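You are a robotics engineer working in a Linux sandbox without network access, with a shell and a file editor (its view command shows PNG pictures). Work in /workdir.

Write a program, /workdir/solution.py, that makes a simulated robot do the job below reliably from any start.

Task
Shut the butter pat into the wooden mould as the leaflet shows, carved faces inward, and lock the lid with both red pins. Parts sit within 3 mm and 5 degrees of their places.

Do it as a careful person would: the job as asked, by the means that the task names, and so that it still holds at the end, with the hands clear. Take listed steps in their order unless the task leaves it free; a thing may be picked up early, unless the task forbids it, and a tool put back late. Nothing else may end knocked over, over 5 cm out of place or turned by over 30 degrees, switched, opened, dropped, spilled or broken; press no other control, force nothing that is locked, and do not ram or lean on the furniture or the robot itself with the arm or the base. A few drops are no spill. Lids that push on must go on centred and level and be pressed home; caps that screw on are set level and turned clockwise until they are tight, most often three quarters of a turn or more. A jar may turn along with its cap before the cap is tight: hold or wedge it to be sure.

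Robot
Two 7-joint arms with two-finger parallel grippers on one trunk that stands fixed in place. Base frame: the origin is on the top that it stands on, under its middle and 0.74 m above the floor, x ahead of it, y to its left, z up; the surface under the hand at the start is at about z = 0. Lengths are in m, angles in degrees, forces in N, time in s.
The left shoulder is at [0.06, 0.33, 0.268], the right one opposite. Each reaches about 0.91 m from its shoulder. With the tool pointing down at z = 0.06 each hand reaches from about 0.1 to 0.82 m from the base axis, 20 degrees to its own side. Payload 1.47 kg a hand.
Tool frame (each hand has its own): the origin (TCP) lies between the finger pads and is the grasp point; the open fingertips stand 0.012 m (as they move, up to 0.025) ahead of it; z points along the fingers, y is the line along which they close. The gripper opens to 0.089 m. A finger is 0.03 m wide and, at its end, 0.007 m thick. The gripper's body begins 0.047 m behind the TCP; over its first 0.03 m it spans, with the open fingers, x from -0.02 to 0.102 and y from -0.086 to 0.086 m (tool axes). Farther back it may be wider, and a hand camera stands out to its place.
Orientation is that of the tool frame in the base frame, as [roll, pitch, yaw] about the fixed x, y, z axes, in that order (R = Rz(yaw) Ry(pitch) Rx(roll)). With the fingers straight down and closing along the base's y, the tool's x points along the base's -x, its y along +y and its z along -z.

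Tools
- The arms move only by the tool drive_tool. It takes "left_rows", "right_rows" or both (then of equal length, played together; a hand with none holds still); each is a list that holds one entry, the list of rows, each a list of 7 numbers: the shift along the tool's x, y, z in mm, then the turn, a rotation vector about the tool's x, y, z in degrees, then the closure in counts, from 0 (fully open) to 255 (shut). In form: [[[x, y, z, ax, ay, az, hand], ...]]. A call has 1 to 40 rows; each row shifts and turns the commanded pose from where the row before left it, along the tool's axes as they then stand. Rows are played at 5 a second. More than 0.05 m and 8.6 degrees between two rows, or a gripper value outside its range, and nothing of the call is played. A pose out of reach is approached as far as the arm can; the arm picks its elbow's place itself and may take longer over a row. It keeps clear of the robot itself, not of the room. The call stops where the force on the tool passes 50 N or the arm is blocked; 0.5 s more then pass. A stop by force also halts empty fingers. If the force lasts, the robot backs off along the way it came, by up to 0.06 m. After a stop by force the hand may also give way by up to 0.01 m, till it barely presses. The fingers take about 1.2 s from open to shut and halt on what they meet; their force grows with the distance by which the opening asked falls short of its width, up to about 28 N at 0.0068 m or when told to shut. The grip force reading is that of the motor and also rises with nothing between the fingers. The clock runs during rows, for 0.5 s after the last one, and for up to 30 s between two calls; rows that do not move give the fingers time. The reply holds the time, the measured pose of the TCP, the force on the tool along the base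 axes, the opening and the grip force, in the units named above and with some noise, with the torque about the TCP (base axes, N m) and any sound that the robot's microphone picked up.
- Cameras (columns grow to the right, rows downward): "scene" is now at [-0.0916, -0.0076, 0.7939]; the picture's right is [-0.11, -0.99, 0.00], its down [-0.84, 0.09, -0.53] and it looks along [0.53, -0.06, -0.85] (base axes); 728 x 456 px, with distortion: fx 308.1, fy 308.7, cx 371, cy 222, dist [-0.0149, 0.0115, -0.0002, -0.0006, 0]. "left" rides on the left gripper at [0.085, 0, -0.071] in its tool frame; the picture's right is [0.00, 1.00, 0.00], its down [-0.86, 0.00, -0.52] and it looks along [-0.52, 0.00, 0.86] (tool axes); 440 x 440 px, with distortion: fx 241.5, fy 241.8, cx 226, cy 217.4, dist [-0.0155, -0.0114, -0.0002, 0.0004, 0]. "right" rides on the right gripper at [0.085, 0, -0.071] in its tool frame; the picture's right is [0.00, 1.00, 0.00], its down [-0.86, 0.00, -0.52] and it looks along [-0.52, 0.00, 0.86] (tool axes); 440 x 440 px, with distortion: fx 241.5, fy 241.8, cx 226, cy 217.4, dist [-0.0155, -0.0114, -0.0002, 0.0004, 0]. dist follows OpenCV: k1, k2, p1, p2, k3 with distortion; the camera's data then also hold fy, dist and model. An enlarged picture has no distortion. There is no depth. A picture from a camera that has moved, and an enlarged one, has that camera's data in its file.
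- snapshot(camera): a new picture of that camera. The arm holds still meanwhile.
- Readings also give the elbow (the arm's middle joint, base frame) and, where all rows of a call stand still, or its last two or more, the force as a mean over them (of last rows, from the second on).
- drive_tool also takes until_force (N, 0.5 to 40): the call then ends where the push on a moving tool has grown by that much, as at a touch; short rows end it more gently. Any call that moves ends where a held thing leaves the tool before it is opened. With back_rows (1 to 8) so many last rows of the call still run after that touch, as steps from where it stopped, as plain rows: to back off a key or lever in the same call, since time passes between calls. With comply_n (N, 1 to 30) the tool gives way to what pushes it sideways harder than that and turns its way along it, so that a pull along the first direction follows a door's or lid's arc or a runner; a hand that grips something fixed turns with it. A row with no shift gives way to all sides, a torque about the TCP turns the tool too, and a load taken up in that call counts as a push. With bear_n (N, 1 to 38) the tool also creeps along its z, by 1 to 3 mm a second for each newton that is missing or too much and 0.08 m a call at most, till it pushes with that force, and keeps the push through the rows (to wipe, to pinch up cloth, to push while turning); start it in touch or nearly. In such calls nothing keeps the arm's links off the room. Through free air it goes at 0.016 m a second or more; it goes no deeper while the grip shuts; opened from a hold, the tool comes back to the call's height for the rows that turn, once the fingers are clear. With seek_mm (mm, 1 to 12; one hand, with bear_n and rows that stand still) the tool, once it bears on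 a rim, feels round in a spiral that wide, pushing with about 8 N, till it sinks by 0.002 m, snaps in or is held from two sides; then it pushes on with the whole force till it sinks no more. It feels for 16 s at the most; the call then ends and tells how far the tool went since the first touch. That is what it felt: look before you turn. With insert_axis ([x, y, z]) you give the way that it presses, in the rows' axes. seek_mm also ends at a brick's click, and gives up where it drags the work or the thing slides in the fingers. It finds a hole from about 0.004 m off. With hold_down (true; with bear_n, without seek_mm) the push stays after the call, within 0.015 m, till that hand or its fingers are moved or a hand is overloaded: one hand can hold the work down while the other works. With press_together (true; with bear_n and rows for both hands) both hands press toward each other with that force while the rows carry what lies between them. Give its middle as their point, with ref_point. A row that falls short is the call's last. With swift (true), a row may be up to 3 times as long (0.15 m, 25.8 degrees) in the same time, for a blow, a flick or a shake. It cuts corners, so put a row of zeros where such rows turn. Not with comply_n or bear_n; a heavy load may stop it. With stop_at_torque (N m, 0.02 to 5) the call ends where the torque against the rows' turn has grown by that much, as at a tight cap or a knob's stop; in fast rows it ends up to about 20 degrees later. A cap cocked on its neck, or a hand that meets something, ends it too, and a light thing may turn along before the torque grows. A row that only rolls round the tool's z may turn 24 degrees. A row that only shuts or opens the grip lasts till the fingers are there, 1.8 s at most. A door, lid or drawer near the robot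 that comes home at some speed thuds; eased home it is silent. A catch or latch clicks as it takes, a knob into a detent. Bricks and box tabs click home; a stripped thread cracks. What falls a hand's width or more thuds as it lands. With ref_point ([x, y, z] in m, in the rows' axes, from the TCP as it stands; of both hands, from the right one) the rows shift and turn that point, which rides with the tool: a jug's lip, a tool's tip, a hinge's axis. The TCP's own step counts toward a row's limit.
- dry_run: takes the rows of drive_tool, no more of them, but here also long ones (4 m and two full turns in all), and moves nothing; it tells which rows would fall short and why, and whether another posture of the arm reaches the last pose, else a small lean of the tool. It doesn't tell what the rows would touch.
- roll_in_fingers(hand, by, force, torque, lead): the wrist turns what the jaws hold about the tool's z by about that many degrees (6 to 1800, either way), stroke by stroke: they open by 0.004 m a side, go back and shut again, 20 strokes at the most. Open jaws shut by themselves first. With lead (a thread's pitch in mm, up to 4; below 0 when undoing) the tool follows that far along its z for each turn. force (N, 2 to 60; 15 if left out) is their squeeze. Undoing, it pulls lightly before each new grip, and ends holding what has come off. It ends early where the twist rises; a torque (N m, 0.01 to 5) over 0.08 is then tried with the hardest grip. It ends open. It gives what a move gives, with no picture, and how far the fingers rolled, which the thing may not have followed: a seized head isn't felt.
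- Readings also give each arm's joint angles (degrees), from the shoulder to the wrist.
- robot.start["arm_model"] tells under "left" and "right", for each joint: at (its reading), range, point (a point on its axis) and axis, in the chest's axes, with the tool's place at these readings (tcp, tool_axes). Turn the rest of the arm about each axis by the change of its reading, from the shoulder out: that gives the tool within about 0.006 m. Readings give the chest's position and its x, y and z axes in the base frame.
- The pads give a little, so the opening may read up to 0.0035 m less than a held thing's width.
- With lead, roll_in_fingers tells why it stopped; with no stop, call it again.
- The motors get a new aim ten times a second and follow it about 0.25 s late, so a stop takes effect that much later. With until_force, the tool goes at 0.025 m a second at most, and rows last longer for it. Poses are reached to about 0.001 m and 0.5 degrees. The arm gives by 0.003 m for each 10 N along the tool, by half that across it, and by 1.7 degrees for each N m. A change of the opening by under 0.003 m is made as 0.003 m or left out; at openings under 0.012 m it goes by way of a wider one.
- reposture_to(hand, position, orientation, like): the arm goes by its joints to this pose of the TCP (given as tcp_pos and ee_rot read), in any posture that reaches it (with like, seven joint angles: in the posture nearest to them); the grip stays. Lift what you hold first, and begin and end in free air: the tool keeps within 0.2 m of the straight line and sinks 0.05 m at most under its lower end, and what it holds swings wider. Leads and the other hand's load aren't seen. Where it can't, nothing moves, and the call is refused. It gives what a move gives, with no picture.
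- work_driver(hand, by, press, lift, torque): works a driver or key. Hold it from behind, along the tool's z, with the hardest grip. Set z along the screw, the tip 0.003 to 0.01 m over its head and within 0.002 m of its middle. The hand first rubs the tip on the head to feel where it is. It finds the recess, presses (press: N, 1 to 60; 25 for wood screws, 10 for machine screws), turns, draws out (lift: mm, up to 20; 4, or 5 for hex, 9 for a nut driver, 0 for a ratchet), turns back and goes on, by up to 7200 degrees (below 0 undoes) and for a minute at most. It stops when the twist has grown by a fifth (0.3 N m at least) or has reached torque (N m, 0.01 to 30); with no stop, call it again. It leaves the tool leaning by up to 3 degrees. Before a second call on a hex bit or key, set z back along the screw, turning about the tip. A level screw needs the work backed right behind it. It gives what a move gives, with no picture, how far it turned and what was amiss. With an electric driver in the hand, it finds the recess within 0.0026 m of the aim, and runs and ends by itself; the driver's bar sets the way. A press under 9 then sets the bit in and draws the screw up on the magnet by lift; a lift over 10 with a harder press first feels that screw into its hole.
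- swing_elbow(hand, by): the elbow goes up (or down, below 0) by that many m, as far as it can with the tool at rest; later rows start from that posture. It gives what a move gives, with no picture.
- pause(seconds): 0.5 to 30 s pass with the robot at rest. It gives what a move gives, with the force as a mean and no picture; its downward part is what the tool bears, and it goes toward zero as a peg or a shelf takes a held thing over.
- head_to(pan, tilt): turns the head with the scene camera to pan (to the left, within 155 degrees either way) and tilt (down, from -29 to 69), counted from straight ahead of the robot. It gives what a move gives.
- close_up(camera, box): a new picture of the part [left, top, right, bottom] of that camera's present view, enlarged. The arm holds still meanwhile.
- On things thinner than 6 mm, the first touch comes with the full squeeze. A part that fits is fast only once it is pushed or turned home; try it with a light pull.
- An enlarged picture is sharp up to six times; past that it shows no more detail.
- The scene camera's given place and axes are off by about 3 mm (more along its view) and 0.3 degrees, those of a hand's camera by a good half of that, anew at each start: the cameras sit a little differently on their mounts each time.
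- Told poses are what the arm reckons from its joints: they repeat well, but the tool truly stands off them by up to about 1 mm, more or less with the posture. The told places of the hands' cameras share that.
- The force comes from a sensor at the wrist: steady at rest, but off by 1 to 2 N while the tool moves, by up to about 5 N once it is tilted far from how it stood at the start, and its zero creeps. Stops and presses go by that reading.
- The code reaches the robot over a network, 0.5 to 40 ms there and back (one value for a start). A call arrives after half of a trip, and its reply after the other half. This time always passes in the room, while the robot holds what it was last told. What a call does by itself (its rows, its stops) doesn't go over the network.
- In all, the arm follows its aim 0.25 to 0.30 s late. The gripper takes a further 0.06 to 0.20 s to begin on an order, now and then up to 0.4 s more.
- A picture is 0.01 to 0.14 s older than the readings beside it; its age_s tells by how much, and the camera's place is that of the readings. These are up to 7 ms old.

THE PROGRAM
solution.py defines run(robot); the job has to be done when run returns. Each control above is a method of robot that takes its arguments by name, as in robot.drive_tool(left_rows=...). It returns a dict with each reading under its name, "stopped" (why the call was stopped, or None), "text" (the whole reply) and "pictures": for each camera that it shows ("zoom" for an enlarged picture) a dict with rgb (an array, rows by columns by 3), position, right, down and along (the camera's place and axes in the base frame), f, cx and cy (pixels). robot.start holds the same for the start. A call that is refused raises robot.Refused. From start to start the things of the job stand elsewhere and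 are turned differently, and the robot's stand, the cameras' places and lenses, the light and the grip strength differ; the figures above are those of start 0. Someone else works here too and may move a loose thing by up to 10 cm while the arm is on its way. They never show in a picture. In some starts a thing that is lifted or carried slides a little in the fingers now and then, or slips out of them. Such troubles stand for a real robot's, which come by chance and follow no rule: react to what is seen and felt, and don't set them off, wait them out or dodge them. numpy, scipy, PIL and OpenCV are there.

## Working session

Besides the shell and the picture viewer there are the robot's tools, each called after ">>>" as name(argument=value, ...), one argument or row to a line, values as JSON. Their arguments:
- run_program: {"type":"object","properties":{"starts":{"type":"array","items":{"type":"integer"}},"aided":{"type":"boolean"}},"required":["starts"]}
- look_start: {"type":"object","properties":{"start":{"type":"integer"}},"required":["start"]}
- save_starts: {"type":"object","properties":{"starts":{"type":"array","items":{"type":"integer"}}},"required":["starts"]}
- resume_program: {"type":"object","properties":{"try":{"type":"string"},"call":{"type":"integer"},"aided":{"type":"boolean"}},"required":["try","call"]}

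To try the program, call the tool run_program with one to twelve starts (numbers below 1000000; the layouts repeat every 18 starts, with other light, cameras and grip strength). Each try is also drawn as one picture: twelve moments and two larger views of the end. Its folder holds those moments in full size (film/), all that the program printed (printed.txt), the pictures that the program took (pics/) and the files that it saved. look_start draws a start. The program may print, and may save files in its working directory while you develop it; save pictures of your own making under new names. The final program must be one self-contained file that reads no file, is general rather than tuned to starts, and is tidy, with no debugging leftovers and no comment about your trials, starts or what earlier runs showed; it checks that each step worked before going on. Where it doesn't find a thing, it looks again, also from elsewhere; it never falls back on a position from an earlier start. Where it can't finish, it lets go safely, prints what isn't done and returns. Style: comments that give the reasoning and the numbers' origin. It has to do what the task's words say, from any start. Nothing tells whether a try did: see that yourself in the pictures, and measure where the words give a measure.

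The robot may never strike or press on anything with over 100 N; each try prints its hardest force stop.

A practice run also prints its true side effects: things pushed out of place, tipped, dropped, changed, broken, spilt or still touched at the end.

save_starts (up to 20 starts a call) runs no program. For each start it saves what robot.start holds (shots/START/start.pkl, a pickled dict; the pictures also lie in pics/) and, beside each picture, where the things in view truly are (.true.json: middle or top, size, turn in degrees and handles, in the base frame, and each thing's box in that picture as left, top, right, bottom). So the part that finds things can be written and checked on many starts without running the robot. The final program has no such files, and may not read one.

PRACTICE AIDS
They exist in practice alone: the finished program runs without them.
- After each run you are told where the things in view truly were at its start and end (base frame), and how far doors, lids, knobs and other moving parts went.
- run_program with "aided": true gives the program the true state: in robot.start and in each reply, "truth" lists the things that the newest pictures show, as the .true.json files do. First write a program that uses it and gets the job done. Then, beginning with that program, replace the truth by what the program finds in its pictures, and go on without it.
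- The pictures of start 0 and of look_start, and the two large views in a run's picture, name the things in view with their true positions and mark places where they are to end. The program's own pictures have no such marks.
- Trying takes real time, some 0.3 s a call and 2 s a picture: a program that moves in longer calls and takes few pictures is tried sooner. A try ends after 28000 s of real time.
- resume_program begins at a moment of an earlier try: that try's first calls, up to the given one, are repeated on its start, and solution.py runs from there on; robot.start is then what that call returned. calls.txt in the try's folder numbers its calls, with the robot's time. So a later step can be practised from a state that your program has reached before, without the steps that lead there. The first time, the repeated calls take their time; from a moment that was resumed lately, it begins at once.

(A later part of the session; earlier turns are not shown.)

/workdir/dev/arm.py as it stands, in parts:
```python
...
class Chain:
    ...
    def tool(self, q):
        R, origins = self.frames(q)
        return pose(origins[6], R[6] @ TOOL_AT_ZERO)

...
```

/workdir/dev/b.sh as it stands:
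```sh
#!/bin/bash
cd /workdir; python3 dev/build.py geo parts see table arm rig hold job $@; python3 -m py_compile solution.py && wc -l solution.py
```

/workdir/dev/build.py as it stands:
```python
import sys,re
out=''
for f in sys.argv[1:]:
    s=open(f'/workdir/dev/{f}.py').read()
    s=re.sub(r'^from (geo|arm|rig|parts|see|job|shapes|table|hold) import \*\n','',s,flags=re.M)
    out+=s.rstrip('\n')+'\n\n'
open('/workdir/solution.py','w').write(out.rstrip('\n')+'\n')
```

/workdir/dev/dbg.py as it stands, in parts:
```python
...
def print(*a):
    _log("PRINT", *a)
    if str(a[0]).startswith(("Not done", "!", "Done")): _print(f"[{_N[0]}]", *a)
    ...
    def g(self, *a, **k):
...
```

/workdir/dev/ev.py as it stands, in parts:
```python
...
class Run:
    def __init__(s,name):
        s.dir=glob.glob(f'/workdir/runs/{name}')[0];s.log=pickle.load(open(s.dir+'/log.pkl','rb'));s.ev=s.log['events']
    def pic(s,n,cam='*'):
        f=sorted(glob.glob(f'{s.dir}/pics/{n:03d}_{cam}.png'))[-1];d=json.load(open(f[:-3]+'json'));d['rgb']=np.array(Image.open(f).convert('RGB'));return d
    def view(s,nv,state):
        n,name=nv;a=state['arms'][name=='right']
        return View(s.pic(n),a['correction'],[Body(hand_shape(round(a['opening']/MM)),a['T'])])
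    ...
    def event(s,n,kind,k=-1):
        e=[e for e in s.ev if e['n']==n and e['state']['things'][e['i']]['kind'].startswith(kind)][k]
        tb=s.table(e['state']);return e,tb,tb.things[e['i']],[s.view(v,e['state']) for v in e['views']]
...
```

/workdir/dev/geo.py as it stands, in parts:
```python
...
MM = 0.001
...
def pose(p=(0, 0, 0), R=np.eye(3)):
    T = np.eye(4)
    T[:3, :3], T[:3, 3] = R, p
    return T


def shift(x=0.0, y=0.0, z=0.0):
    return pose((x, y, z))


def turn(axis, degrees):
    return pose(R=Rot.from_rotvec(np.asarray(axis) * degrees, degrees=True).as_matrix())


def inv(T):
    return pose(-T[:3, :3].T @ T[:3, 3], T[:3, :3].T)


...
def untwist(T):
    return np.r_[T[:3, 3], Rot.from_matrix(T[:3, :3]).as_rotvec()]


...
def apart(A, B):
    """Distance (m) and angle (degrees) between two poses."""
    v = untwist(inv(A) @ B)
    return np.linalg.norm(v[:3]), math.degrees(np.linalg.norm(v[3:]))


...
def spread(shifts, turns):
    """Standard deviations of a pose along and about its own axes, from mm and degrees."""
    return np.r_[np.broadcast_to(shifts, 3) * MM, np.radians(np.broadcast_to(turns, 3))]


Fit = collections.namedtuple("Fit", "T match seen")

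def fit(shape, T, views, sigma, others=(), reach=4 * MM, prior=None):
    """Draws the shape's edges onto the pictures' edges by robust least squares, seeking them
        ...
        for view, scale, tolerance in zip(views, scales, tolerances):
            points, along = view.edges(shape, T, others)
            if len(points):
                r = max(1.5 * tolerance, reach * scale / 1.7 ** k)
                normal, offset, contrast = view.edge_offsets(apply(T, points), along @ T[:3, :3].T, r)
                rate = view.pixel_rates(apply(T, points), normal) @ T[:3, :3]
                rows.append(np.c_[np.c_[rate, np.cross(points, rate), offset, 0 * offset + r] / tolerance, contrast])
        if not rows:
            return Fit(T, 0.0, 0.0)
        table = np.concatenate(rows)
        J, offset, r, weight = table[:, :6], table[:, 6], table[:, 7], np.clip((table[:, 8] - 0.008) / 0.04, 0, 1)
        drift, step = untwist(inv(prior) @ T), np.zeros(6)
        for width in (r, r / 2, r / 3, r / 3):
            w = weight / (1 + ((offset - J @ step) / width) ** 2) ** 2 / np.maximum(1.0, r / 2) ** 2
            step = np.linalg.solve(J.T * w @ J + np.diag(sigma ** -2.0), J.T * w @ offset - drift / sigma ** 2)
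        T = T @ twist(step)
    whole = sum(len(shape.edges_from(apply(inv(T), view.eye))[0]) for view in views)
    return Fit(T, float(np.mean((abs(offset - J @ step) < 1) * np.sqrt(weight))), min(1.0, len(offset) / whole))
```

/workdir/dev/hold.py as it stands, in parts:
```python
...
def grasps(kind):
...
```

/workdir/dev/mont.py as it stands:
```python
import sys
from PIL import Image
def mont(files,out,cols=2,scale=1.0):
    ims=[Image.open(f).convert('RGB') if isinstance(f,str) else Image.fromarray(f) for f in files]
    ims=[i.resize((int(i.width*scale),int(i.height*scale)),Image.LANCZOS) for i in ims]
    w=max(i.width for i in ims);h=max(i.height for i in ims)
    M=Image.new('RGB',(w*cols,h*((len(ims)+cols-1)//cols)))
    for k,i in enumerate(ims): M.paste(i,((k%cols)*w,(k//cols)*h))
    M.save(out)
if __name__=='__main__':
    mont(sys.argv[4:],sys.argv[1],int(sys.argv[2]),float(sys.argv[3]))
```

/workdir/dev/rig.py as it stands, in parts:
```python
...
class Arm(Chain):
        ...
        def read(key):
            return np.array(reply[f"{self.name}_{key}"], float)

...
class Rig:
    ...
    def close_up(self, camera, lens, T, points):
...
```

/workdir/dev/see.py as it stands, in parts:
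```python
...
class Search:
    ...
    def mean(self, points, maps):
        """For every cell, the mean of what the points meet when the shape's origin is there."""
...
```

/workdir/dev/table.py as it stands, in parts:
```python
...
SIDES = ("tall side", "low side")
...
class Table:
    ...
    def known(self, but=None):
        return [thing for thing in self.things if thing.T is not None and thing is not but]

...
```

View /workdir/pics/a.png

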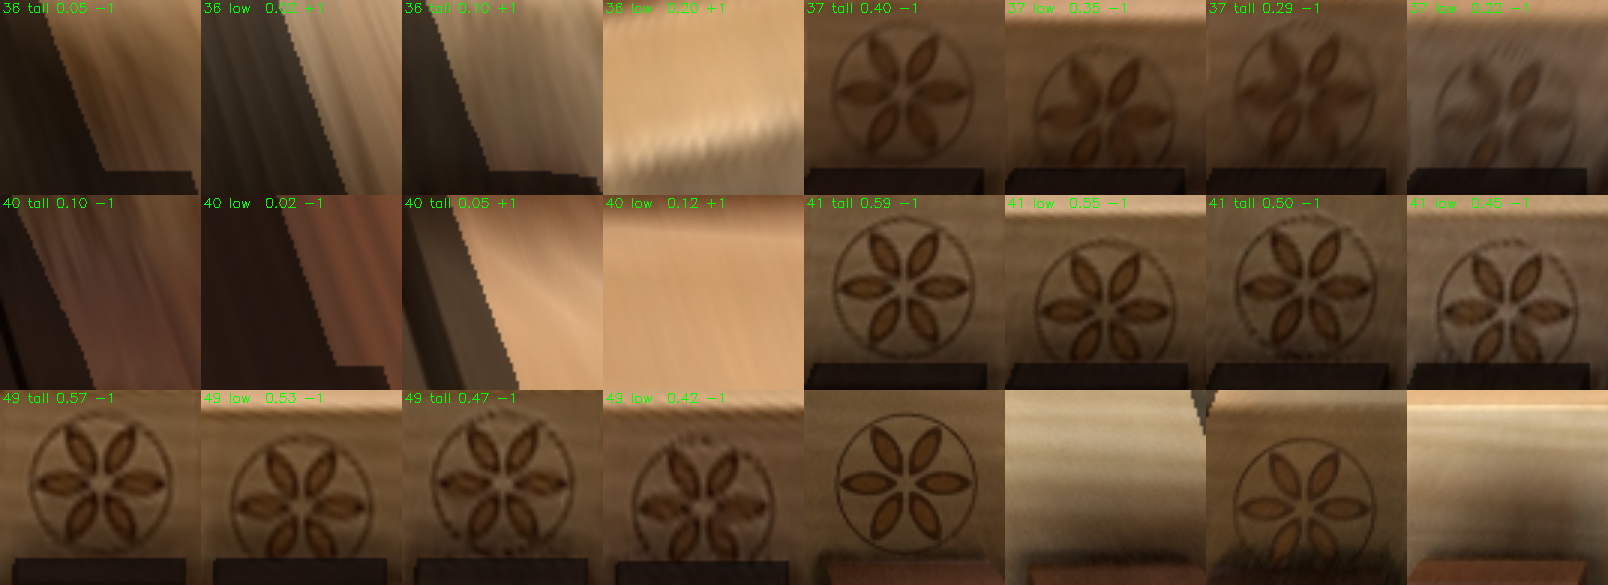

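```bash
cd /workdir; head -30 runs/008_start0/calls.txt | cut -c1-120; tail -3 runs/008_start0/calls.txt | cut -c1-120; ls runs/008_start0/pics/*.png | wc -l; ls runs/008_start0/pics | grep png | head -20 | tr '\n' ' '
```

```text
1 0.8 s drive_tool
2 0.8 s close_up
3 2.2 s drive_tool
4 2.2 s close_up
5 3.7 s reposture_to
6 6.1 s reposture_to
7 8.3 s reposture_to
8 10.5 s reposture_to
9 12.8 s reposture_to
10 15.0 s reposture_to
11 16.1 s head_to
12 16.1 s snapshot
13 16.2 s close_up
14 16.2 s close_up
15 16.3 s close_up
16 16.3 s close_up
17 28.3 s reposture_to
18 31.1 s reposture_to
19 33.6 s reposture_to
20 35.0 s reposture_to
21 35.0 s close_up
22 37.2 s reposture_to
23 39.0 s reposture_to
24 39.0 s close_up
25 41.7 s drive_tool
26 42.5 s reposture_to
27 46.2 s reposture_to
28 48.3 s reposture_to
29 48.3 s snapshot
30 48.5 s close_up
172 207.4 s drive_tool
173 208.2 s drive_tool
174 210.2 s drive_tool
48
000_left.png 000_right.png 000_scene.png 002_zoom.png 004_zoom.png 014_scene.png 015_zoom.png 016_zoom.png 017_zoom.png 018_zoom.png 025_zoom.png 029_zoom.png 035_left.png 036_zoom.png 047_zoom.png 052_zoom.png 053_zoom.png 054_zoom.png 067_zoom.png 068_zoom.png 
```

```bash
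cd /workdir; python3 - <<'EOF'
p='/workdir/dev/ev.py';s=open(p).read()
s=s.replace("s.ev=s.log['events']","""s.ev=s.log['events']
        ns=[int(l.split()[0]) for l in open(s.dir+'/calls.txt') if l.split()[-1] in('snapshot','close_up')]
        fs=[f for f in sorted(glob.glob(s.dir+'/pics/*.png')) if '/000_' not in f];s.files=dict(zip(ns[::-1],fs[::-1]))""")
s=s.replace("f=sorted(glob.glob(f'{s.dir}/pics/{n:03d}_{cam}.png'))[-1]","f=s.files[n]")
open(p,'w').write(s)
EOF
python3 dev/ev.py 008_start0:167:low 008_start3:123:low
```

```text
(no output)
```

View /workdir/pics/a.png

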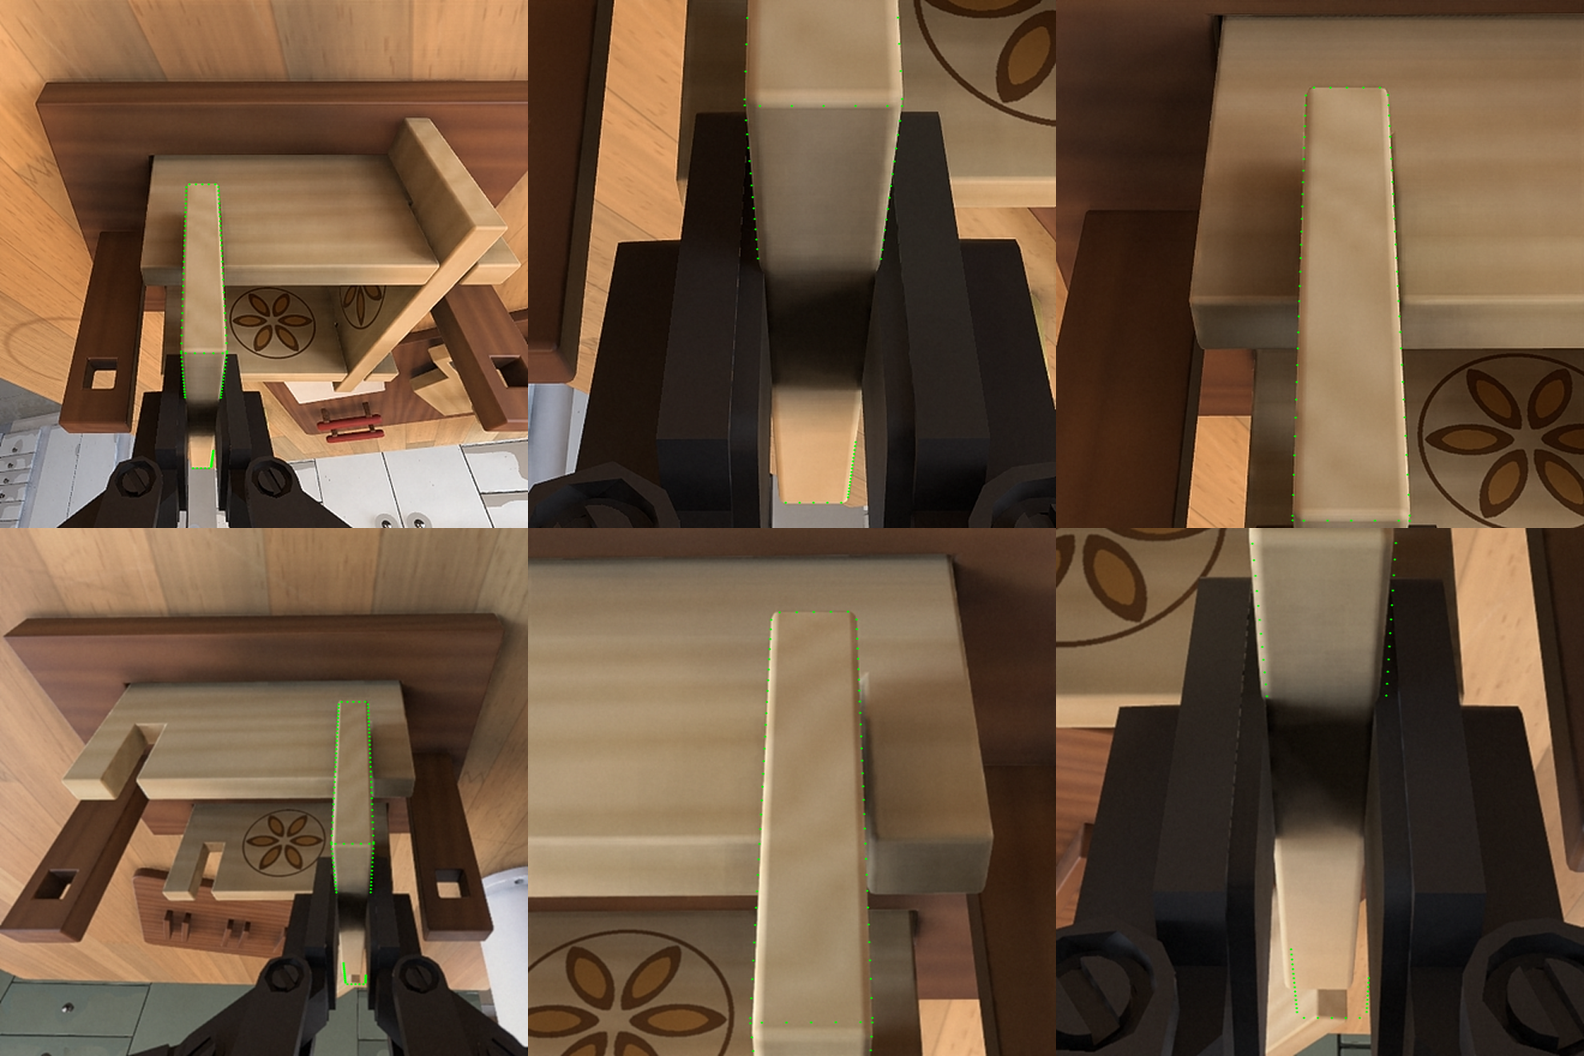

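```bash
cd /workdir; grep -v -e '== go' -e '== find' -e TEXT runs/008_start0/log.txt | cut -c1-150 | sed -n '/^\[135 /,/^\[157 /p'; cat > dev/h1.py <<'EOF'
from ev import *
for name in sys.argv[1:]:
    r=Run(name)
    for e in r.ev:
        th=e['state']['things'][e['i']]
        if th['held']:
            a=next(a for a in e['state']['arms'] if a['load'] is not None)
            H=inv(a['T'])@e['T'];g=min(grasps(th['kind']),key=lambda g:apart(inv(g.tool),H)[1]+apart(inv(g.tool),H)[0]*1000)
            print(name,e['n'],th['kind'],f"m{e['match']:.2f}",'lean',round(math.degrees(math.acos(-g.tool[2,2]))),'x',g.tool[0,0].round(),untwist(g.tool@H)*[1e3,1e3,1e3,57,57,57])
EOF
python3 dev/h1.py 008_start0 008_start2 008_start3
```

```text
[135 166s]   fit base m0.82 s0.65 (450.3,-86.2,-2.2 y64.0 t0.1) [-0.11  0.12 -0.52  0.03  0.14  0.06]
[135 166s]   fit base m0.80 s0.46 (450.5,-86.1,-2.1 y64.0 t0.1) [ 0.14 -0.11  0.11 -0.04 -0.05 -0.01]
[135 166s]   fit low side m0.89 s1.00 (467.8,-49.8,16.8 y153.7 t0.2) [ 0.33 -0.26  0.79  0.07  0.24 -0.29]
[135 166s] PRINT check low side match 0.89 err [ 0.33 -0.26  0.79  0.07  0.24 -0.29]
[135 166s] == do low side
[135 166s] == pick low side
[135 166s] == approach low side
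[136 169s]     repos r 0 (592.1,-459.4,448.4 y-45.6 t18.8) F[-0.1  0.1  0.5] o18.3 g0.1  
[137 171s]     repos r 0 (286.8,-861.0,525.2 y-73.0 t27.6) F[0.  0.  0.7] o18.3 g0.1  
[138 174s]     repos r 0 (188.0,-849.9,370.1 y-75.3 t4.2) F[0.2 0.2 0.4] o18.3 g0.1  
[139 176s]     repos l 0 (564.6,342.5,372.9 y34.4 t15.1) F[ 0.6 -0.1 -0.5] o30.1 g0.1  
[140 178s]     repos l 0 (227.8,-109.0,150.9 y5.6 t21.8) F[-0.7  1.2 -0.4] o30.1 g0.1  
[141 178s]   fit rack m0.89 s0.86 (171.4,-24.3,-1.1 y5.6 t0.2) [ 0.76  1.55  0.67  0.08 -0.16  0.01]
[141 178s]   fit low side m1.00 s1.00 (180.2,-113.7,8.8 y-174.6 t0.3) [ 0.17 -1.33 -0.5  -0.67 -0.06 -0.25]
[142 178s]   fit low side m0.88 s1.00 (180.2,-114.5,8.7 y-174.5 t0.2) [ 0.11  0.71 -0.01  0.16 -0.1   0.15]
[143 180s]     drive l 2 (217.8,-110.9,126.0 y5.3 t22.2) F[-0.5  1.  -0.2] o30.1 g0.1  
[144 183s]     drive l 11 (197.7,-112.9,75.1 y5.3 t22.2) F[-0.3  0.7  0. ] o30.1 g0.0  
[145 184s]     drive l 1 (197.6,-112.7,74.9 y5.3 t22.2) F[-0.2  0.6 -0.4] o9.9 g28.0  
[145 184s] PRINT closed 9.9 28.0
[146 185s]     drive l 3 (197.7,-112.6,90.2 y5.3 t22.2) F[-0.5  0.8 -0.6] o9.9 g28.3  
[147 187s]     drive l 4 (196.9,-113.0,165.8 y5.6 t22.1) F[-0.7  1.  -0.9] o9.9 g28.4  
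[147 187s] == bring left low side
[148 188s]     repos r 0 (187.9,-849.9,370.5 y-75.4 t4.2) F[-0.3  0.1  0.2] o18.3 g0.0  
[149 192s]     repos l 0 (494.2,-141.7,370.6 y-156.4 t38.3) F[ 1.5 -0.3 -2.1] o9.9 g27.1  
[150 193s]     repos l 0 (417.5,-114.7,204.6 y153.8 t22.0) F[ 1.  -0.3 -0.9] o9.9 g27.4  
[150 193s] == sight left low side False
[151 193s]   fit base m0.88 s0.60 (450.6,-88.0,-1.4 y64.0 t0.1) [-1.67 -0.93  0.63 -0.03  0.11 -0.02]
[151 193s]   fit low side m0.97 s0.63 (431.4,-121.5,135.5 y-26.1 t2.7) [-1.63 -0.17 -2.52  0.05  2.67 -0.02]
[151 193s] == fit_in left low side 
[152 194s]     drive l 1 (416.6,-115.6,206.8 y154.0 t24.3) F[ 1.  -0.8 -1.5] o9.9 g27.7  
[153 197s]     drive l 3 (416.2,-114.8,157.0 y154.0 t24.3) F[ 1.   0.1 -1.8] o9.9 g27.8  
[154 197s]     drive l 1 (416.5,-115.3,154.9 y154.0 t24.3) F[ 1.2 -0.2 -1.3] o9.9 g27.8  
[154 197s] == sight left low side True
[155 197s]   fit base m0.96 s0.58 (450.9,-88.0,-1.1 y64.0 t0.1) [ 0.19 -0.23  0.33 -0.1  -0.01 -0.  ]
[157 197s]   fit base m0.93 s0.26 (450.9,-88.0,-1.1 y64.0 t0.0) [ 0.02  0.02 -0.04  0.04 -0.03  0.04]
008_start0 39 tall side m0.77 lean 0 x -1.0 [-0.62 -0.96 -0.02  0.28  0.72  0.63]
008_start0 45 tall side m0.83 lean 0 x -1.0 [-0.44 -1.39  0.1   0.29  0.55  0.22]
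008_start0 75 tall side m0.88 lean 0 x -1.0 [-0.41 -0.36 -0.17  0.19  0.24  0.09]
008_start0 81 tall side m0.93 lean 0 x -1.0 [ 0.01 -0.34 -0.52  0.01  0.11 -0.02]
008_start0 107 low side m0.81 lean 22 x -1.0 [ 4.94 -0.68 -1.71  0.66 -0.39 -0.02]
008_start0 113 low side m0.81 lean 22 x -1.0 [ 0.97 -1.16 -0.07  0.35  0.34 -0.11]
008_start0 123 low side m0.77 lean 22 x -1.0 [ 1.4  -1.01  1.55  0.09 -1.81  0.22]
008_start0 151 low side m0.97 lean 22 x -1.0 [-1.63 -0.17 -2.52  0.05  2.65 -0.02]
008_start0 157 low side m0.94 lean 22 x -1.0 [-1.72 -0.2  -2.56 -0.    2.62  0.  ]
008_start0 167 low side m0.94 lean 22 x -1.0 [-1.47 -0.25 -2.5  -0.03  2.66 -0.06]
008_start2 32 tall side m0.91 lean 0 x -1.0 [ 1.29 -0.15  0.38  0.08 -0.46  0.14]
008_start2 38 tall side m0.94 lean 0 x -1.0 [ 1.64 -0.1  -0.04  0.07 -0.58  0.1 ]
008_start2 68 tall side m0.92 lean 20 x 1.0 [-1.35 -0.01  0.09  0.07  0.9  -0.02]
008_start2 74 tall side m0.97 lean 20 x 1.0 [-1.24  0.09 -0.29 -0.05  0.55 -0.14]
008_start2 101 low side m0.86 lean 22 x -1.0 [ 5.71 -0.42 -3.12  0.38 -0.49 -0.04]
008_start2 107 low side m0.93 lean 22 x -1.0 [ 0.9  -0.5  -1.08  0.33 -0.15  0.08]
008_start2 117 low side m0.91 lean 22 x -1.0 [ 0.44 -0.53 -1.35  0.26 -0.01  0.09]
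008_start2 145 low side m0.96 lean 22 x -1.0 [ 0.42  0.48 -1.47  0.29  0.25 -0.31]
008_start2 151 low side m0.93 lean 22 x -1.0 [ 0.59  0.82 -1.57  0.45 -0.01  0.02]
008_start2 161 low side m0.85 lean 22 x -1.0 [ 1.05  0.96 -0.62  0.49 -1.2   0.16]
008_start2 190 butter m0.31 lean 0 x 1.0 [-0.97  0.05  0.67 -0.07 -1.63  0.  ]
008_start3 31 tall side m0.87 lean 0 x -1.0 [ 0.89  0.32 -0.62  0.01  0.2  -0.37]
008_start3 37 tall side m0.94 lean 0 x -1.0 [ 1.14  0.34 -0.68  0.07 -0.35 -0.26]
008_start3 64 tall side m0.91 lean 0 x 1.0 [-0.72 -0.17 -3.01  0.08 -0.57 -0.27]
008_start3 70 tall side m0.93 lean 0 x 1.0 [-0.93 -0.38 -3.11 -0.06 -0.49 -0.27]
008_start3 107 low side m0.65 lean 22 x 1.0 [-3.83  0.32 -1.13  0.04  1.32  0.51]
008_start3 113 low side m0.75 lean 22 x 1.0 [-5.7   0.2  -3.53 -0.2   1.15  0.57]
008_start3 123 low side m0.67 lean 22 x 1.0 [-6.17 -0.16 -3.35 -0.14  1.55  0.56]
```

```bash
cd /workdir; python3 dev/ev.py 008_start0:123:low 008_start0:45:tall; python3 - <<'EOF'
import sys; sys.path.insert(0,'dev')
from ev import *
for n in (0,2,3):
    r=Run(f'008_start{n}')
    for a in r.log['last']['arms']: print(n,a['calibrated'],untwist(a['correction'])*[1e3,1e3,1e3,57,57,57])
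EOF
```

```text
0 True [-2.11 -0.92 -0.47  0.01 -0.03  0.09]
0 True [-0.25 -0.3  -0.88 -0.01  0.06  0.1 ]
2 True [ 0.11 -0.82 -2.31  0.02  0.03  0.02]
2 True [ 0.44 -0.26 -2.27  0.    0.06  0.12]
3 True [ 0.03  0.57 -2.29 -0.05  0.   -0.04]
3 True [ 0.83 -0.58  0.35  0.01  0.06  0.04]
```

View /workdir/pics/a.png

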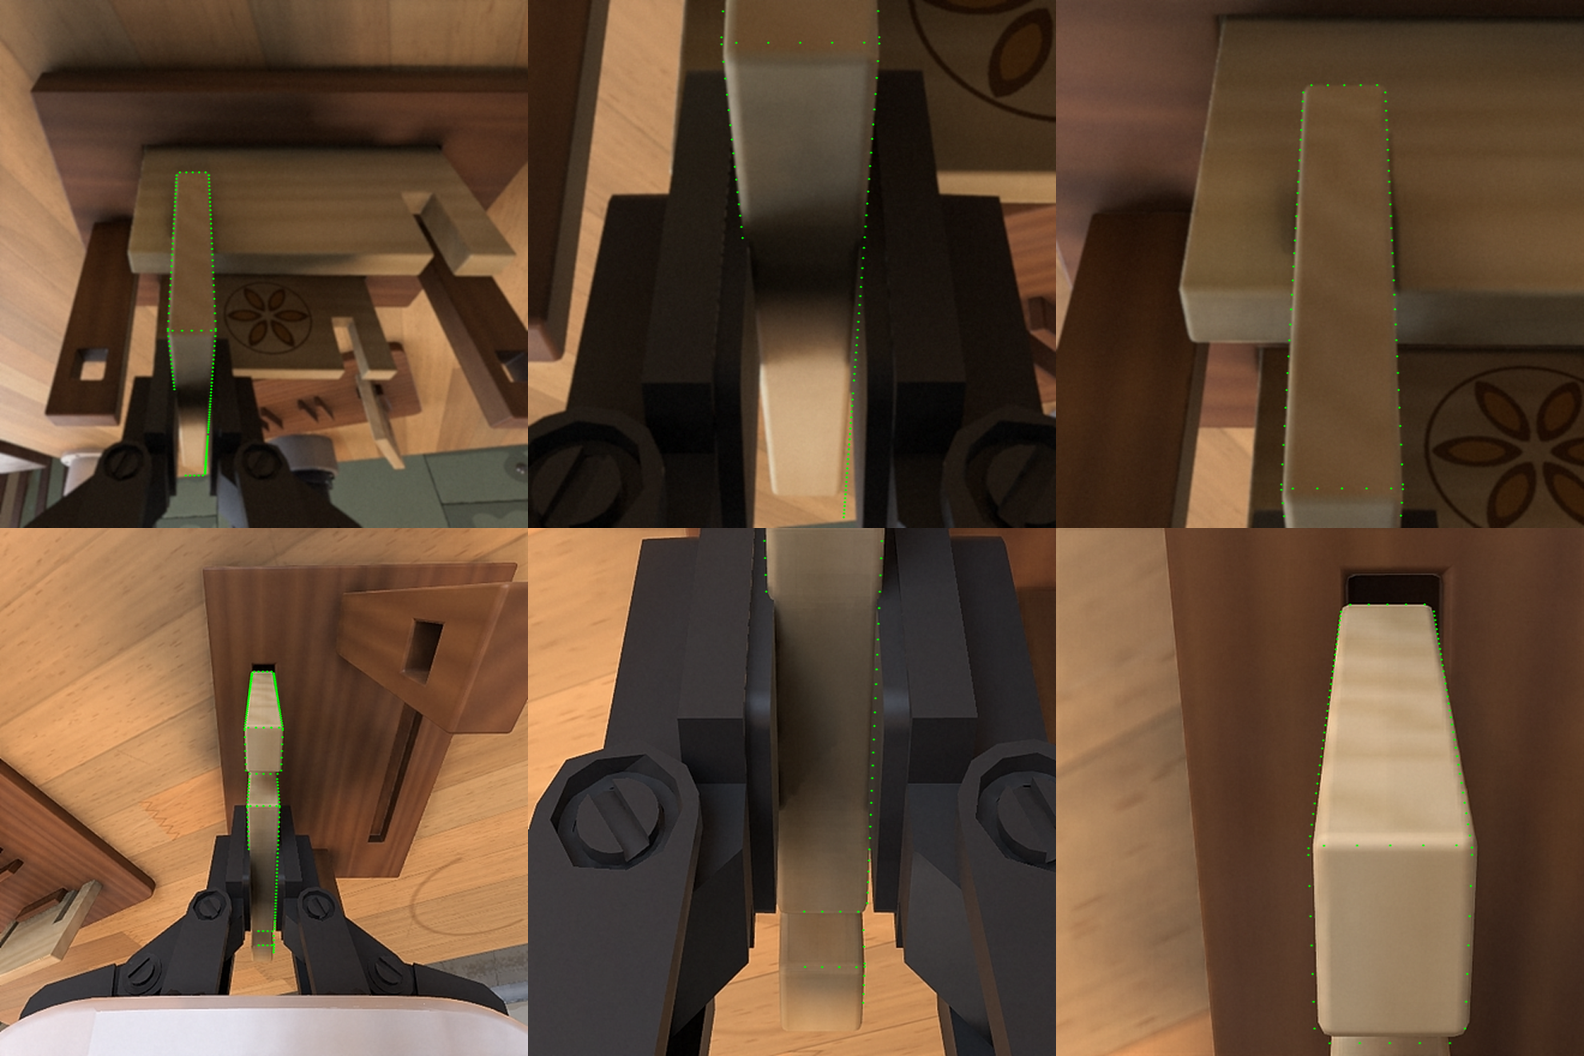

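```bash
cd /workdir; python3 - <<'EOF'
p='/workdir/dev/geo.py';s=open(p).read()
s=s.replace('Fit = collections.namedtuple("Fit", "T match seen")','Fit = collections.namedtuple("Fit", "T match seen proof")')
s=s.replace("return Fit(T, 0.0, 0.0)","return Fit(T, 0.0, 0.0, 0.0)")
s=s.replace("""    Gives the pose, how well the edge points in view match (0 to 1), and what share is in view.\"\"\"""",
"""    Gives the pose, how well the edge points in view match (0 to 1), what share is in view, and
    the match with each point counted by how much it alone tells of the pose.\"\"\"""")
s=s.replace("""    return Fit(T, float(np.mean((abs(offset - J @ step) < 1) * np.sqrt(weight))), min(1.0, len(offset) / whole))""",
"""    matches = (abs(offset - J @ step) < 1) * np.sqrt(weight)
    leverage = (J @ np.linalg.inv(J.T @ J + np.diag(sigma ** -2.0)) * J).sum(1)
    return Fit(T, matches.mean(), min(1.0, len(offset) / whole), np.average(matches, weights=leverage))""")
open(p,'w').write(s)
EOF
cat > dev/h2.py <<'EOF'
from ev import *
for name in sys.argv[1:]:
    r=Run(name)
    for e in r.ev:
        th=e['state']['things'][e['i']]
        if th['held'] and th['kind'] in SIDES:
            a=next(a for a in e['state']['arms'] if a['load'] is not None)
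            H=inv(a['T'])@e['T'];g=min(grasps(th['kind']),key=lambda g:apart(inv(g.tool),H)[1]+apart(inv(g.tool),H)[0]*1000)
            _,tb,t,views=r.event(e['n'],th['kind']);N=a['T']@inv(g.tool);t0=time.time();res=[]
            for x,z,p in itertools.product((0,-3,3),(0,-3,-6,-9),(0,-3,3)):
                f=fit(t.shape,N@shift(x*MM,0,z*MM+.05)@turn(Y,p)@shift(z=-.05),views,spread((4,1,4),(.7,4,.7)),tb.known(t),2*MM)
                res.append((f.proof,f.match,untwist(inv(N)@f.T)*[1e3,1e3,1e3,57,57,57]))
            first=res[0];res.sort(key=lambda r:-r[0]);top=[]
            for q in res:
                if all(abs(q[2]-o[2]).max()>.8 for o in top): top.append(q)
            print(name[4:],e['n'],th['kind'][:3],round(math.degrees(math.acos(-g.tool[2,2]))),f'{time.time()-t0:.1f}s',' | '.join(f'{q[0]:.2f}/{q[1]:.2f} {q[2][0]:.1f} {q[2][1]:.1f} {q[2][2]:.1f} p{q[2][4]:.1f}' for q in [first]+top[:3]),flush=True)
EOF
python3 dev/h2.py 008_start0 > /tmp/a.txt & python3 dev/h2.py 008_start3 008_start2 > /tmp/b.txt; wait; cat /tmp/a.txt /tmp/b.txt
```

```text
start0 39 tal 0 0.7s 0.74/0.76 -0.6 -0.7 -0.0 p0.7 | 0.74/0.76 -0.6 -0.7 -0.0 p0.7 | 0.66/0.68 4.6 -0.4 -2.2 p-2.1 | 0.65/0.72 -0.8 -1.1 -6.3 p2.4
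start0 45 tal 0 2.0s 0.61/0.61 -0.4 -1.3 -0.0 p0.6 | 0.76/0.77 -3.4 -1.1 -3.4 p3.3 | 0.71/0.72 -3.3 -0.4 -4.6 p3.4 | 0.69/0.68 -4.2 -1.4 2.1 p2.4
start0 75 tal 0 0.7s 0.88/0.90 -0.4 -0.5 -0.2 p0.2 | 0.88/0.90 -0.5 -0.5 -0.1 p0.5 | 0.62/0.68 -3.6 -0.1 -4.4 p3.7 | 0.54/0.66 -0.1 -0.3 -2.2 p-0.4
start0 81 tal 0 2.0s 0.86/0.93 0.0 -0.4 -0.5 p0.1 | 0.90/0.94 0.1 -0.3 -0.3 p-0.0 | 0.73/0.74 -2.6 -0.3 -5.2 p3.3 | 0.68/0.74 -2.7 -0.3 -2.9 p2.6
start0 107 low 22 0.6s 0.79/0.81 5.0 -0.7 -1.7 p-0.4 | 0.79/0.81 5.0 -0.7 -1.7 p-0.4 | 0.77/0.88 4.3 -0.9 -2.8 p-1.9 | 0.77/0.89 3.1 -0.4 -6.3 p3.0
start0 113 low 22 1.9s 0.59/0.79 4.4 -0.1 -2.1 p-1.3 | 0.64/0.74 4.1 -0.2 -2.2 p-1.5 | 0.63/0.79 4.6 -0.1 -1.5 p-0.4 | 0.60/0.71 3.6 0.0 -1.5 p-2.7
start0 123 low 22 2.0s 0.53/0.66 2.3 -0.4 -2.3 p0.4 | 0.70/0.79 2.9 -0.4 0.2 p-3.0 | 0.67/0.80 2.8 -1.0 -5.6 p2.8 | 0.63/0.73 3.8 -0.3 -2.5 p-1.4
start0 151 low 22 0.8s 0.99/0.97 -1.6 -0.2 -2.5 p2.6 | 0.99/0.97 -1.7 -0.2 -2.5 p2.7 | 0.78/0.84 0.2 0.2 -4.0 p1.4 | 0.77/0.91 -1.3 -0.4 -1.8 p1.5
start0 157 low 22 2.1s 0.96/0.94 -1.7 -0.2 -2.6 p2.6 | 0.97/0.95 -1.7 -0.2 -2.6 p2.6 | 0.76/0.78 -0.9 -0.1 -3.2 p2.0 | 0.75/0.79 -0.2 -0.1 -5.5 p-0.5
start0 167 low 22 2.2s 0.84/0.92 -1.1 -0.3 -2.9 p2.1 | 0.97/0.94 -1.5 -0.3 -2.5 p2.7 | 0.78/0.90 -0.9 -0.4 -2.2 p1.6 | 0.60/0.69 -0.4 -0.2 -4.3 p0.7
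start3 31 tal 0 0.7s 0.89/0.89 0.9 0.5 -0.6 p0.2 | 0.89/0.89 0.9 0.5 -0.6 p0.2 | 0.83/0.87 1.2 0.6 -0.7 p-0.6 | 0.65/0.74 -2.7 0.8 -5.0 p3.5
start3 37 tal 0 1.9s 0.91/0.94 1.1 0.4 -0.7 p-0.4 | 0.91/0.94 1.1 0.4 -0.7 p-0.4 | 0.80/0.87 -1.2 0.4 -3.5 p2.0 | 0.78/0.83 -1.9 0.5 -5.4 p3.1
start3 64 tal 0 0.8s 0.92/0.91 -0.7 -0.2 -3.0 p-0.6 | 0.93/0.92 -0.8 -0.2 -3.0 p-0.5 | 0.74/0.81 -0.5 -0.2 -2.7 p-1.4 | 0.67/0.73 -4.5 -0.0 1.8 p3.4
start3 70 tal 0 2.0s 0.85/0.93 -0.9 -0.4 -3.1 p-0.5 | 0.85/0.93 -0.9 -0.4 -3.1 p-0.5 | 0.77/0.83 1.4 -0.0 -5.2 p-2.6 | 0.74/0.77 2.0 0.0 -7.4 p-3.7
start3 107 low 22 0.7s 0.55/0.55 -3.8 -0.3 -1.2 p1.3 | 0.75/0.84 -10.4 0.7 -9.8 p2.7 | 0.73/0.82 -8.4 0.3 -12.8 p-3.0 | 0.69/0.62 0.2 -0.3 -3.7 p-1.7
start3 113 low 22 2.2s 0.61/0.63 -3.0 0.2 -1.5 p0.6 | 0.72/0.75 -5.7 0.0 -3.5 p1.1 | 0.70/0.65 4.8 0.0 -1.9 p-2.0 | 0.67/0.68 2.5 -0.3 -2.8 p-1.6
start3 123 low 22 2.4s 0.54/0.65 -6.1 -0.3 -1.3 p1.7 | 0.62/0.68 -5.7 -0.2 -2.9 p1.3 | 0.58/0.70 -4.1 -0.1 -3.9 p-2.0 | 0.57/0.68 -7.5 -0.3 -3.2 p3.8
start2 32 tal 0 0.8s 0.89/0.91 1.3 -0.2 0.4 p-0.5 | 0.90/0.92 1.1 -0.2 0.4 p0.1 | 0.87/0.89 1.5 -0.2 0.3 p-1.0 | 0.73/0.85 1.1 -0.1 -0.5 p-0.0
start2 38 tal 0 2.2s 0.91/0.94 1.6 -0.1 -0.0 p-0.6 | 0.92/0.94 1.6 -0.0 -0.0 p-0.6 | 0.80/0.90 0.4 0.0 -1.8 p0.8 | 0.73/0.82 -0.9 -0.3 -4.9 p2.7
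start2 68 tal 20 0.8s 0.90/0.92 0.2 0.1 0.0 p-0.3 | 0.90/0.92 0.2 0.1 0.0 p-0.3 | 0.89/0.92 -1.4 0.0 -0.9 p0.8 | 0.89/0.92 -1.4 0.0 0.1 p1.0
start2 74 tal 20 1.4s 0.97/0.96 -1.2 0.1 -0.3 p0.5 | 0.97/0.96 -1.4 0.1 -0.4 p0.7 | 0.89/0.93 -4.2 0.1 2.2 p3.2 | 0.84/0.93 1.3 0.1 -2.2 p-1.6
start2 101 low 22 1.0s 0.81/0.71 0.2 -0.4 -1.1 p0.4 | 0.82/0.88 6.0 -0.5 -3.6 p-1.0 | 0.81/0.71 0.1 -0.4 -1.1 p0.4 | 0.78/0.69 -5.3 -0.2 0.5 p0.9
start2 107 low 22 2.0s 0.91/0.93 0.8 -0.5 -1.0 p-0.1 | 0.91/0.93 0.8 -0.5 -1.0 p-0.1 | 0.79/0.88 5.8 -0.3 -2.9 p-1.0 | 0.77/0.81 2.2 -0.8 -2.1 p-1.0
start2 117 low 22 2.1s 0.81/0.86 0.6 -0.1 -1.1 p0.3 | 0.81/0.91 0.2 -0.5 -1.3 p0.0 | 0.81/0.90 5.9 -0.3 -3.3 p-0.9 | 0.74/0.80 2.4 -0.8 -2.5 p-0.9
start2 145 low 22 0.8s 0.95/0.95 0.4 0.7 -1.4 p0.2 | 0.95/0.95 0.4 0.7 -1.4 p0.2 | 0.86/0.81 0.5 -0.2 -1.4 p0.2 | 0.86/0.95 5.3 0.4 -3.6 p-1.1
start2 151 low 22 2.3s 0.87/0.93 0.5 0.9 -1.4 p0.1 | 0.90/0.94 0.4 0.9 -1.4 p0.2 | 0.78/0.91 6.2 0.6 -3.8 p-1.2 | 0.77/0.82 1.5 0.8 -3.6 p-2.4
start2 161 low 22 2.1s 0.76/0.88 0.6 0.8 -1.4 p-0.0 | 0.77/0.88 0.6 0.8 -1.4 p0.0 | 0.77/0.88 1.0 0.9 -0.9 p-0.9 | 0.76/0.84 1.2 1.1 0.3 p-2.2
```

```bash
cd /workdir; grep -v -e '== go' -e '== find' -e TEXT runs/008_start0/log.txt | cut -c1-150 | sed -n '/^\[9[4-9] /,/^\[107 /p' | head -40; grep 'fit rack' runs/008_start0/log.txt | cut -c1-80;  python3 dev/ev.py 008_start0:98:low 008_start0:30:tall
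```

```text
[94 125s]     repos l 0 (187.5,850.4,369.8 y75.2 t4.0) F[ 0.7  0.1 -0.5] o30.1 g0.0  
[95 127s]     repos r 0 (567.9,-21.3,499.5 y-49.2 t43.3) F[-0.2  0.1  0. ] o30.1 g0.0  
[96 130s]     repos r 0 (216.5,8.8,149.1 y5.7 t22.2) F[-0.2  0.1  0.2] o30.1 g0.0  
[97 130s]   fit rack m0.86 s0.78 (170.8,-25.9,-1.8 y5.6 t0.1) [-0.23  0.5   0.03 -0.03 -0.03  0.02]
[97 130s]   fit low side m0.98 s1.00 (168.1,4.4,8.9 y-174.4 t0.2) [-0.2  -0.56  0.25  0.07  0.02  0.  ]
[97 130s]   fit low side m0.74 s0.90 (179.3,-116.0,8.0 y-174.7 t0.3) [ 0.56 -1.04 -0.31 -0.52 -0.08  0.04]
[97 130s]   fit low side m0.77 s0.90 (180.5,-115.0,9.3 y-174.4 t0.4) [-0.56  0.12 -0.74  0.39  0.07  0.37]
[97 130s]   fit low side m0.27 s0.95 (193.0,-101.2,9.9 y-162.0 t0.1) [-3.45 -0.8  -0.08  0.06 -0.01  0.68]
[97 130s]   fit low side m0.58 s0.73 (172.7,-123.3,0.6 y-177.3 t0.2) [ 1.29  0.2   0.62 -0.23 -0.08 -2.6 ]
[97 130s]   fit low side m0.38 s0.60 (198.7,-123.3,-0.1 y-175.0 t0.0) [-0.76  0.42 -0.06  0.    0.01 -2.27]
[98 130s]   fit low side m0.96 s1.00 (169.0,3.9,9.4 y-174.4 t0.1) [-0.85  0.62  0.53  0.16  0.01 -0.01]
[99 132s]     drive r 2 (206.9,8.2,127.6 y5.5 t22.1) F[ 0.  -0.1  0.3] o30.1 g0.1  
[100 134s]     drive r 11 (186.3,5.2,75.8 y5.5 t22.1) F[0.  0.  0.4] o30.1 g0.0  
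[101 136s]     drive r 1 (186.3,5.2,75.7 y5.5 t22.1) F[0.  0.2 0.5] o9.9 g27.5  
[101 136s] PRINT closed 9.9 27.5
[102 137s]     drive r 3 (186.5,5.6,91.2 y5.5 t22.1) F[-0.2 -0.1 -0.1] o9.9 g28.0  
[103 138s]     drive r 4 (187.1,5.5,166.1 y5.4 t22.1) F[ 0.2  0.1 -0.3] o9.9 g27.6  
[103 138s] == bring right low side
[104 139s]     repos l 0 (187.8,850.2,369.7 y75.2 t4.0) F[ 0.6  0.2 -0.4] o30.1 g0.0  
[105 142s]     repos r 0 (585.9,-55.5,590.4 y-24.0 t47.2) F[-0.4  0.2 -0.4] o9.9 g28.3  
[106 144s]     repos r 0 (484.7,-58.6,205.6 y-26.0 t21.7) F[-0.1  0.1 -0.3] o9.9 g28.2  
[106 144s] == sight right low side False
[107 144s]   fit base m0.83 s0.63 (450.4,-86.4,-2.2 y64.0 t0.0) [ 0.13  1.74 -0.34  0.24  0.02  0.11]
[21 35s]   fit rack m0.59 s0.50 (170.6,-33.2,-1.3 y5.6 t0.1) [-4.38  0.48 -2.07 
[21 35s]   fit rack m0.76 s0.48 (170.0,-27.9,-1.2 y5.6 t0.0) [-0.81  1.48 -1.17 
[21 35s]   fit rack m0.58 s0.54 (171.8,-45.6,-1.4 y5.7 t0.1) [ 1.04  1.61 -1.42 
[24 39s]   fit rack m0.98 s0.35 (171.5,-28.8,-2.1 y5.7 t0.1) [ 1.38 -1.06 -0.89 
[29 48s]   fit rack m0.87 s0.56 (171.7,-26.8,-0.9 y5.6 t0.1) [ 0.43  1.96  1.16 
[65 94s]   fit rack m0.81 s0.63 (171.1,-26.4,-1.8 y5.6 t0.1) [-0.62  0.47 -0.93 
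[97 130s]   fit rack m0.86 s0.78 (170.8,-25.9,-1.8 y5.6 t0.1) [-0.23  0.5   0.03
[141 178s]   fit rack m0.89 s0.86 (171.4,-24.3,-1.1 y5.6 t0.2) [ 0.76  1.55  0.6
```

View /workdir/pics/a.png

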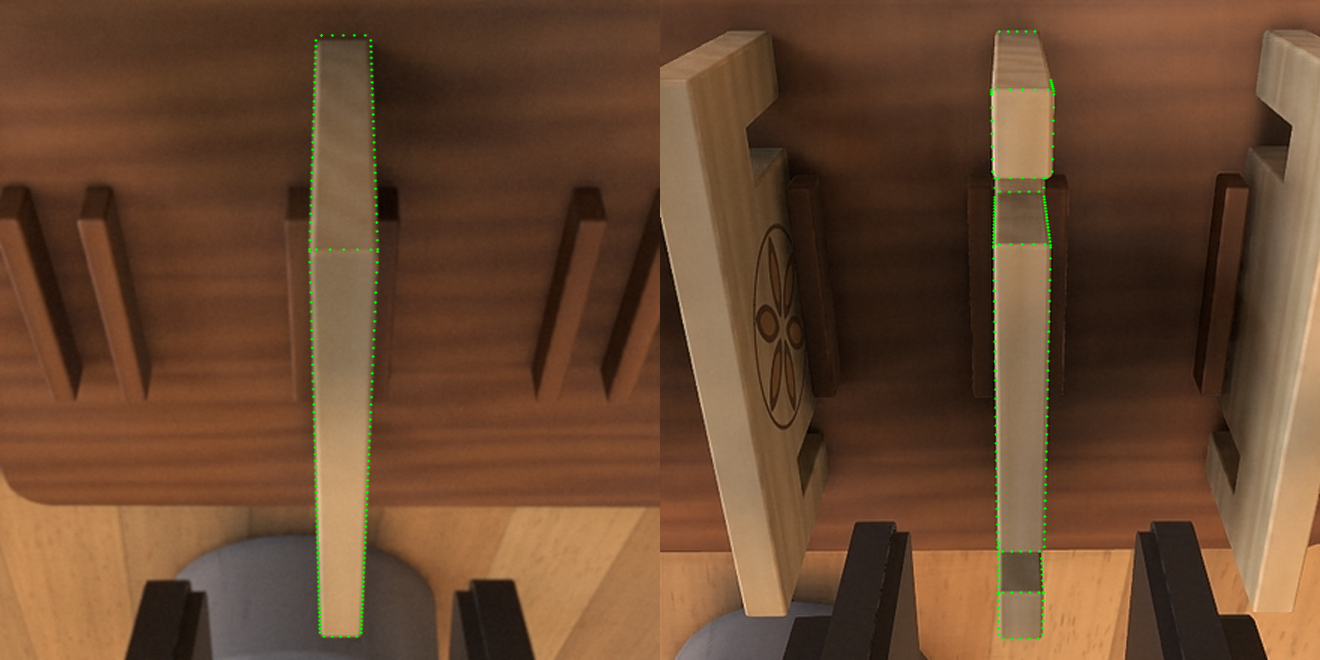

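```bash
cd /workdir; cat > solution.py <<'EOF'
def run(robot):
    def go(c,z=0,n=1):
        return robot.drive_tool(left_rows=[[[0,0,z/n,0,0,0,c]]*n])
    for c in (98,99,100,101,102,103):
        go(75); r=go(c); p=robot.pause(seconds=1)
        r2=go(c,-8,2); p2=robot.pause(seconds=1)
        print(c,round(88.7*(1-c/255),2),r['left_opening'],r['left_finger_force'],p['left_opening'],p['left_finger_force'],p['left_wrist_force'],'up',p2['left_opening'],p2['left_finger_force'],p2['left_wrist_force'],r2['stopped'])
        robot.close_up(camera='left',box=[110,140,330,360])
        go(c,8,2)
        if p2['left_finger_force']>5.5: break
    go(30); go(30,-60,3)
    robot.close_up(camera='left',box=[110,110,330,330])
EOF
```

```text
(no output)
```

>>> resume_program(
  try="008_start2",
  call=182,
)

```text
start 2: the program ran to its end; ended at 278 s after 45 calls; force stops 0; side effects: none; picture: runs/009_start2/film.png
truly, at the start (base frame, m): butter mould base middle [0.245, 0.144, 0.058], turned 6.0 degrees; tall carved side middle [0.411, 0.366, 0.044], turned -102.0 degrees; low carved side middle [0.353, 0.378, 0.04], turned -102.0 degrees; tall carved side middle [0.294, 0.391, 0.044], turned -102.0 degrees; low carved side middle [0.235, 0.403, 0.04], turned -102.0 degrees; butter pat middle [0.188, -0.134, 0.033], turned -70.0 degrees; mould lid middle [0.358, -0.283, 0.035], turned -107.0 degrees; locking pin middle [0.229, -0.192, 0.027], turned -90.0 degrees; locking pin middle [0.229, -0.257, 0.027], turned -90.0 degrees; butter mould leaflet middle [0.572, -0.184, 0.133], turned -91.0 degrees; slotted rack middle [0.323, 0.385, 0.011], turned -102.0 degrees; butter board middle [0.294, -0.171, 0.013], turned -90.0 degrees
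truly, at the end (base frame, m): butter mould base middle [0.245, 0.144, 0.058], turned 6.0 degrees; tall carved side middle [0.249, 0.105, 0.044], turned -174.0 degrees; low carved side middle [0.285, 0.148, 0.048], turned -84.0 degrees; tall carved side middle [0.241, 0.184, 0.044], turned 6.0 degrees; low carved side middle [0.204, 0.14, 0.048], turned 96.0 degrees; butter pat middle [0.189, -0.133, 0.033], turned -69.0 degrees; mould lid middle [0.358, -0.283, 0.035], turned -107.0 degrees; locking pin middle [0.229, -0.192, 0.027], turned -90.0 degrees; locking pin middle [0.229, -0.257, 0.027], turned -90.0 degrees; butter board middle [0.294, -0.171, 0.013], turned -90.0 degrees; butter mould leaflet middle [0.572, -0.184, 0.133], turned -91.0 degrees
98 54.61 0.0552 0.8 0.0552 1.0 [-0.9, -0.1, 0.2] up 0.0552 0.0 [-0.6, 0.2, -1.1] None
99 54.26 0.0549 0.9 0.0549 1.0 [-0.7, 0.2, 0.0] up 0.0549 1.2 [-0.6, 0.5, -1.4] None
100 53.92 0.0549 2.0 0.0549 1.9 [-0.7, 0.0, 0.4] up 0.0549 2.0 [-0.6, 0.3, -1.2] None
101 53.57 0.0543 2.1 0.0543 3.1 [-0.4, 0.0, 0.2] up 0.0543 2.2 [-0.8, -0.1, -1.4] None
102 53.22 0.0543 3.2 0.0543 2.2 [-0.3, 0.3, 0.2] up 0.0543 2.1 [-0.9, 0.2, -1.3] None
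103 52.87 0.054 5.0 0.054 5.9 [-0.2, -0.4, 0.5] up 0.054 4.6 [-0.6, 0.2, -1.7] None
```

```bash
cd /workdir; ls runs/009_start2/pics/*.png | tail -4; python3 dev/mont.py pics/a.png 2 1.2 $(ls runs/009_start2/pics/*zoom.png | tail -2)
```

```text
runs/009_start2/pics/240_zoom.png
runs/009_start2/pics/248_zoom.png
runs/009_start2/pics/255_zoom.png
runs/009_start2/pics/259_zoom.png
```

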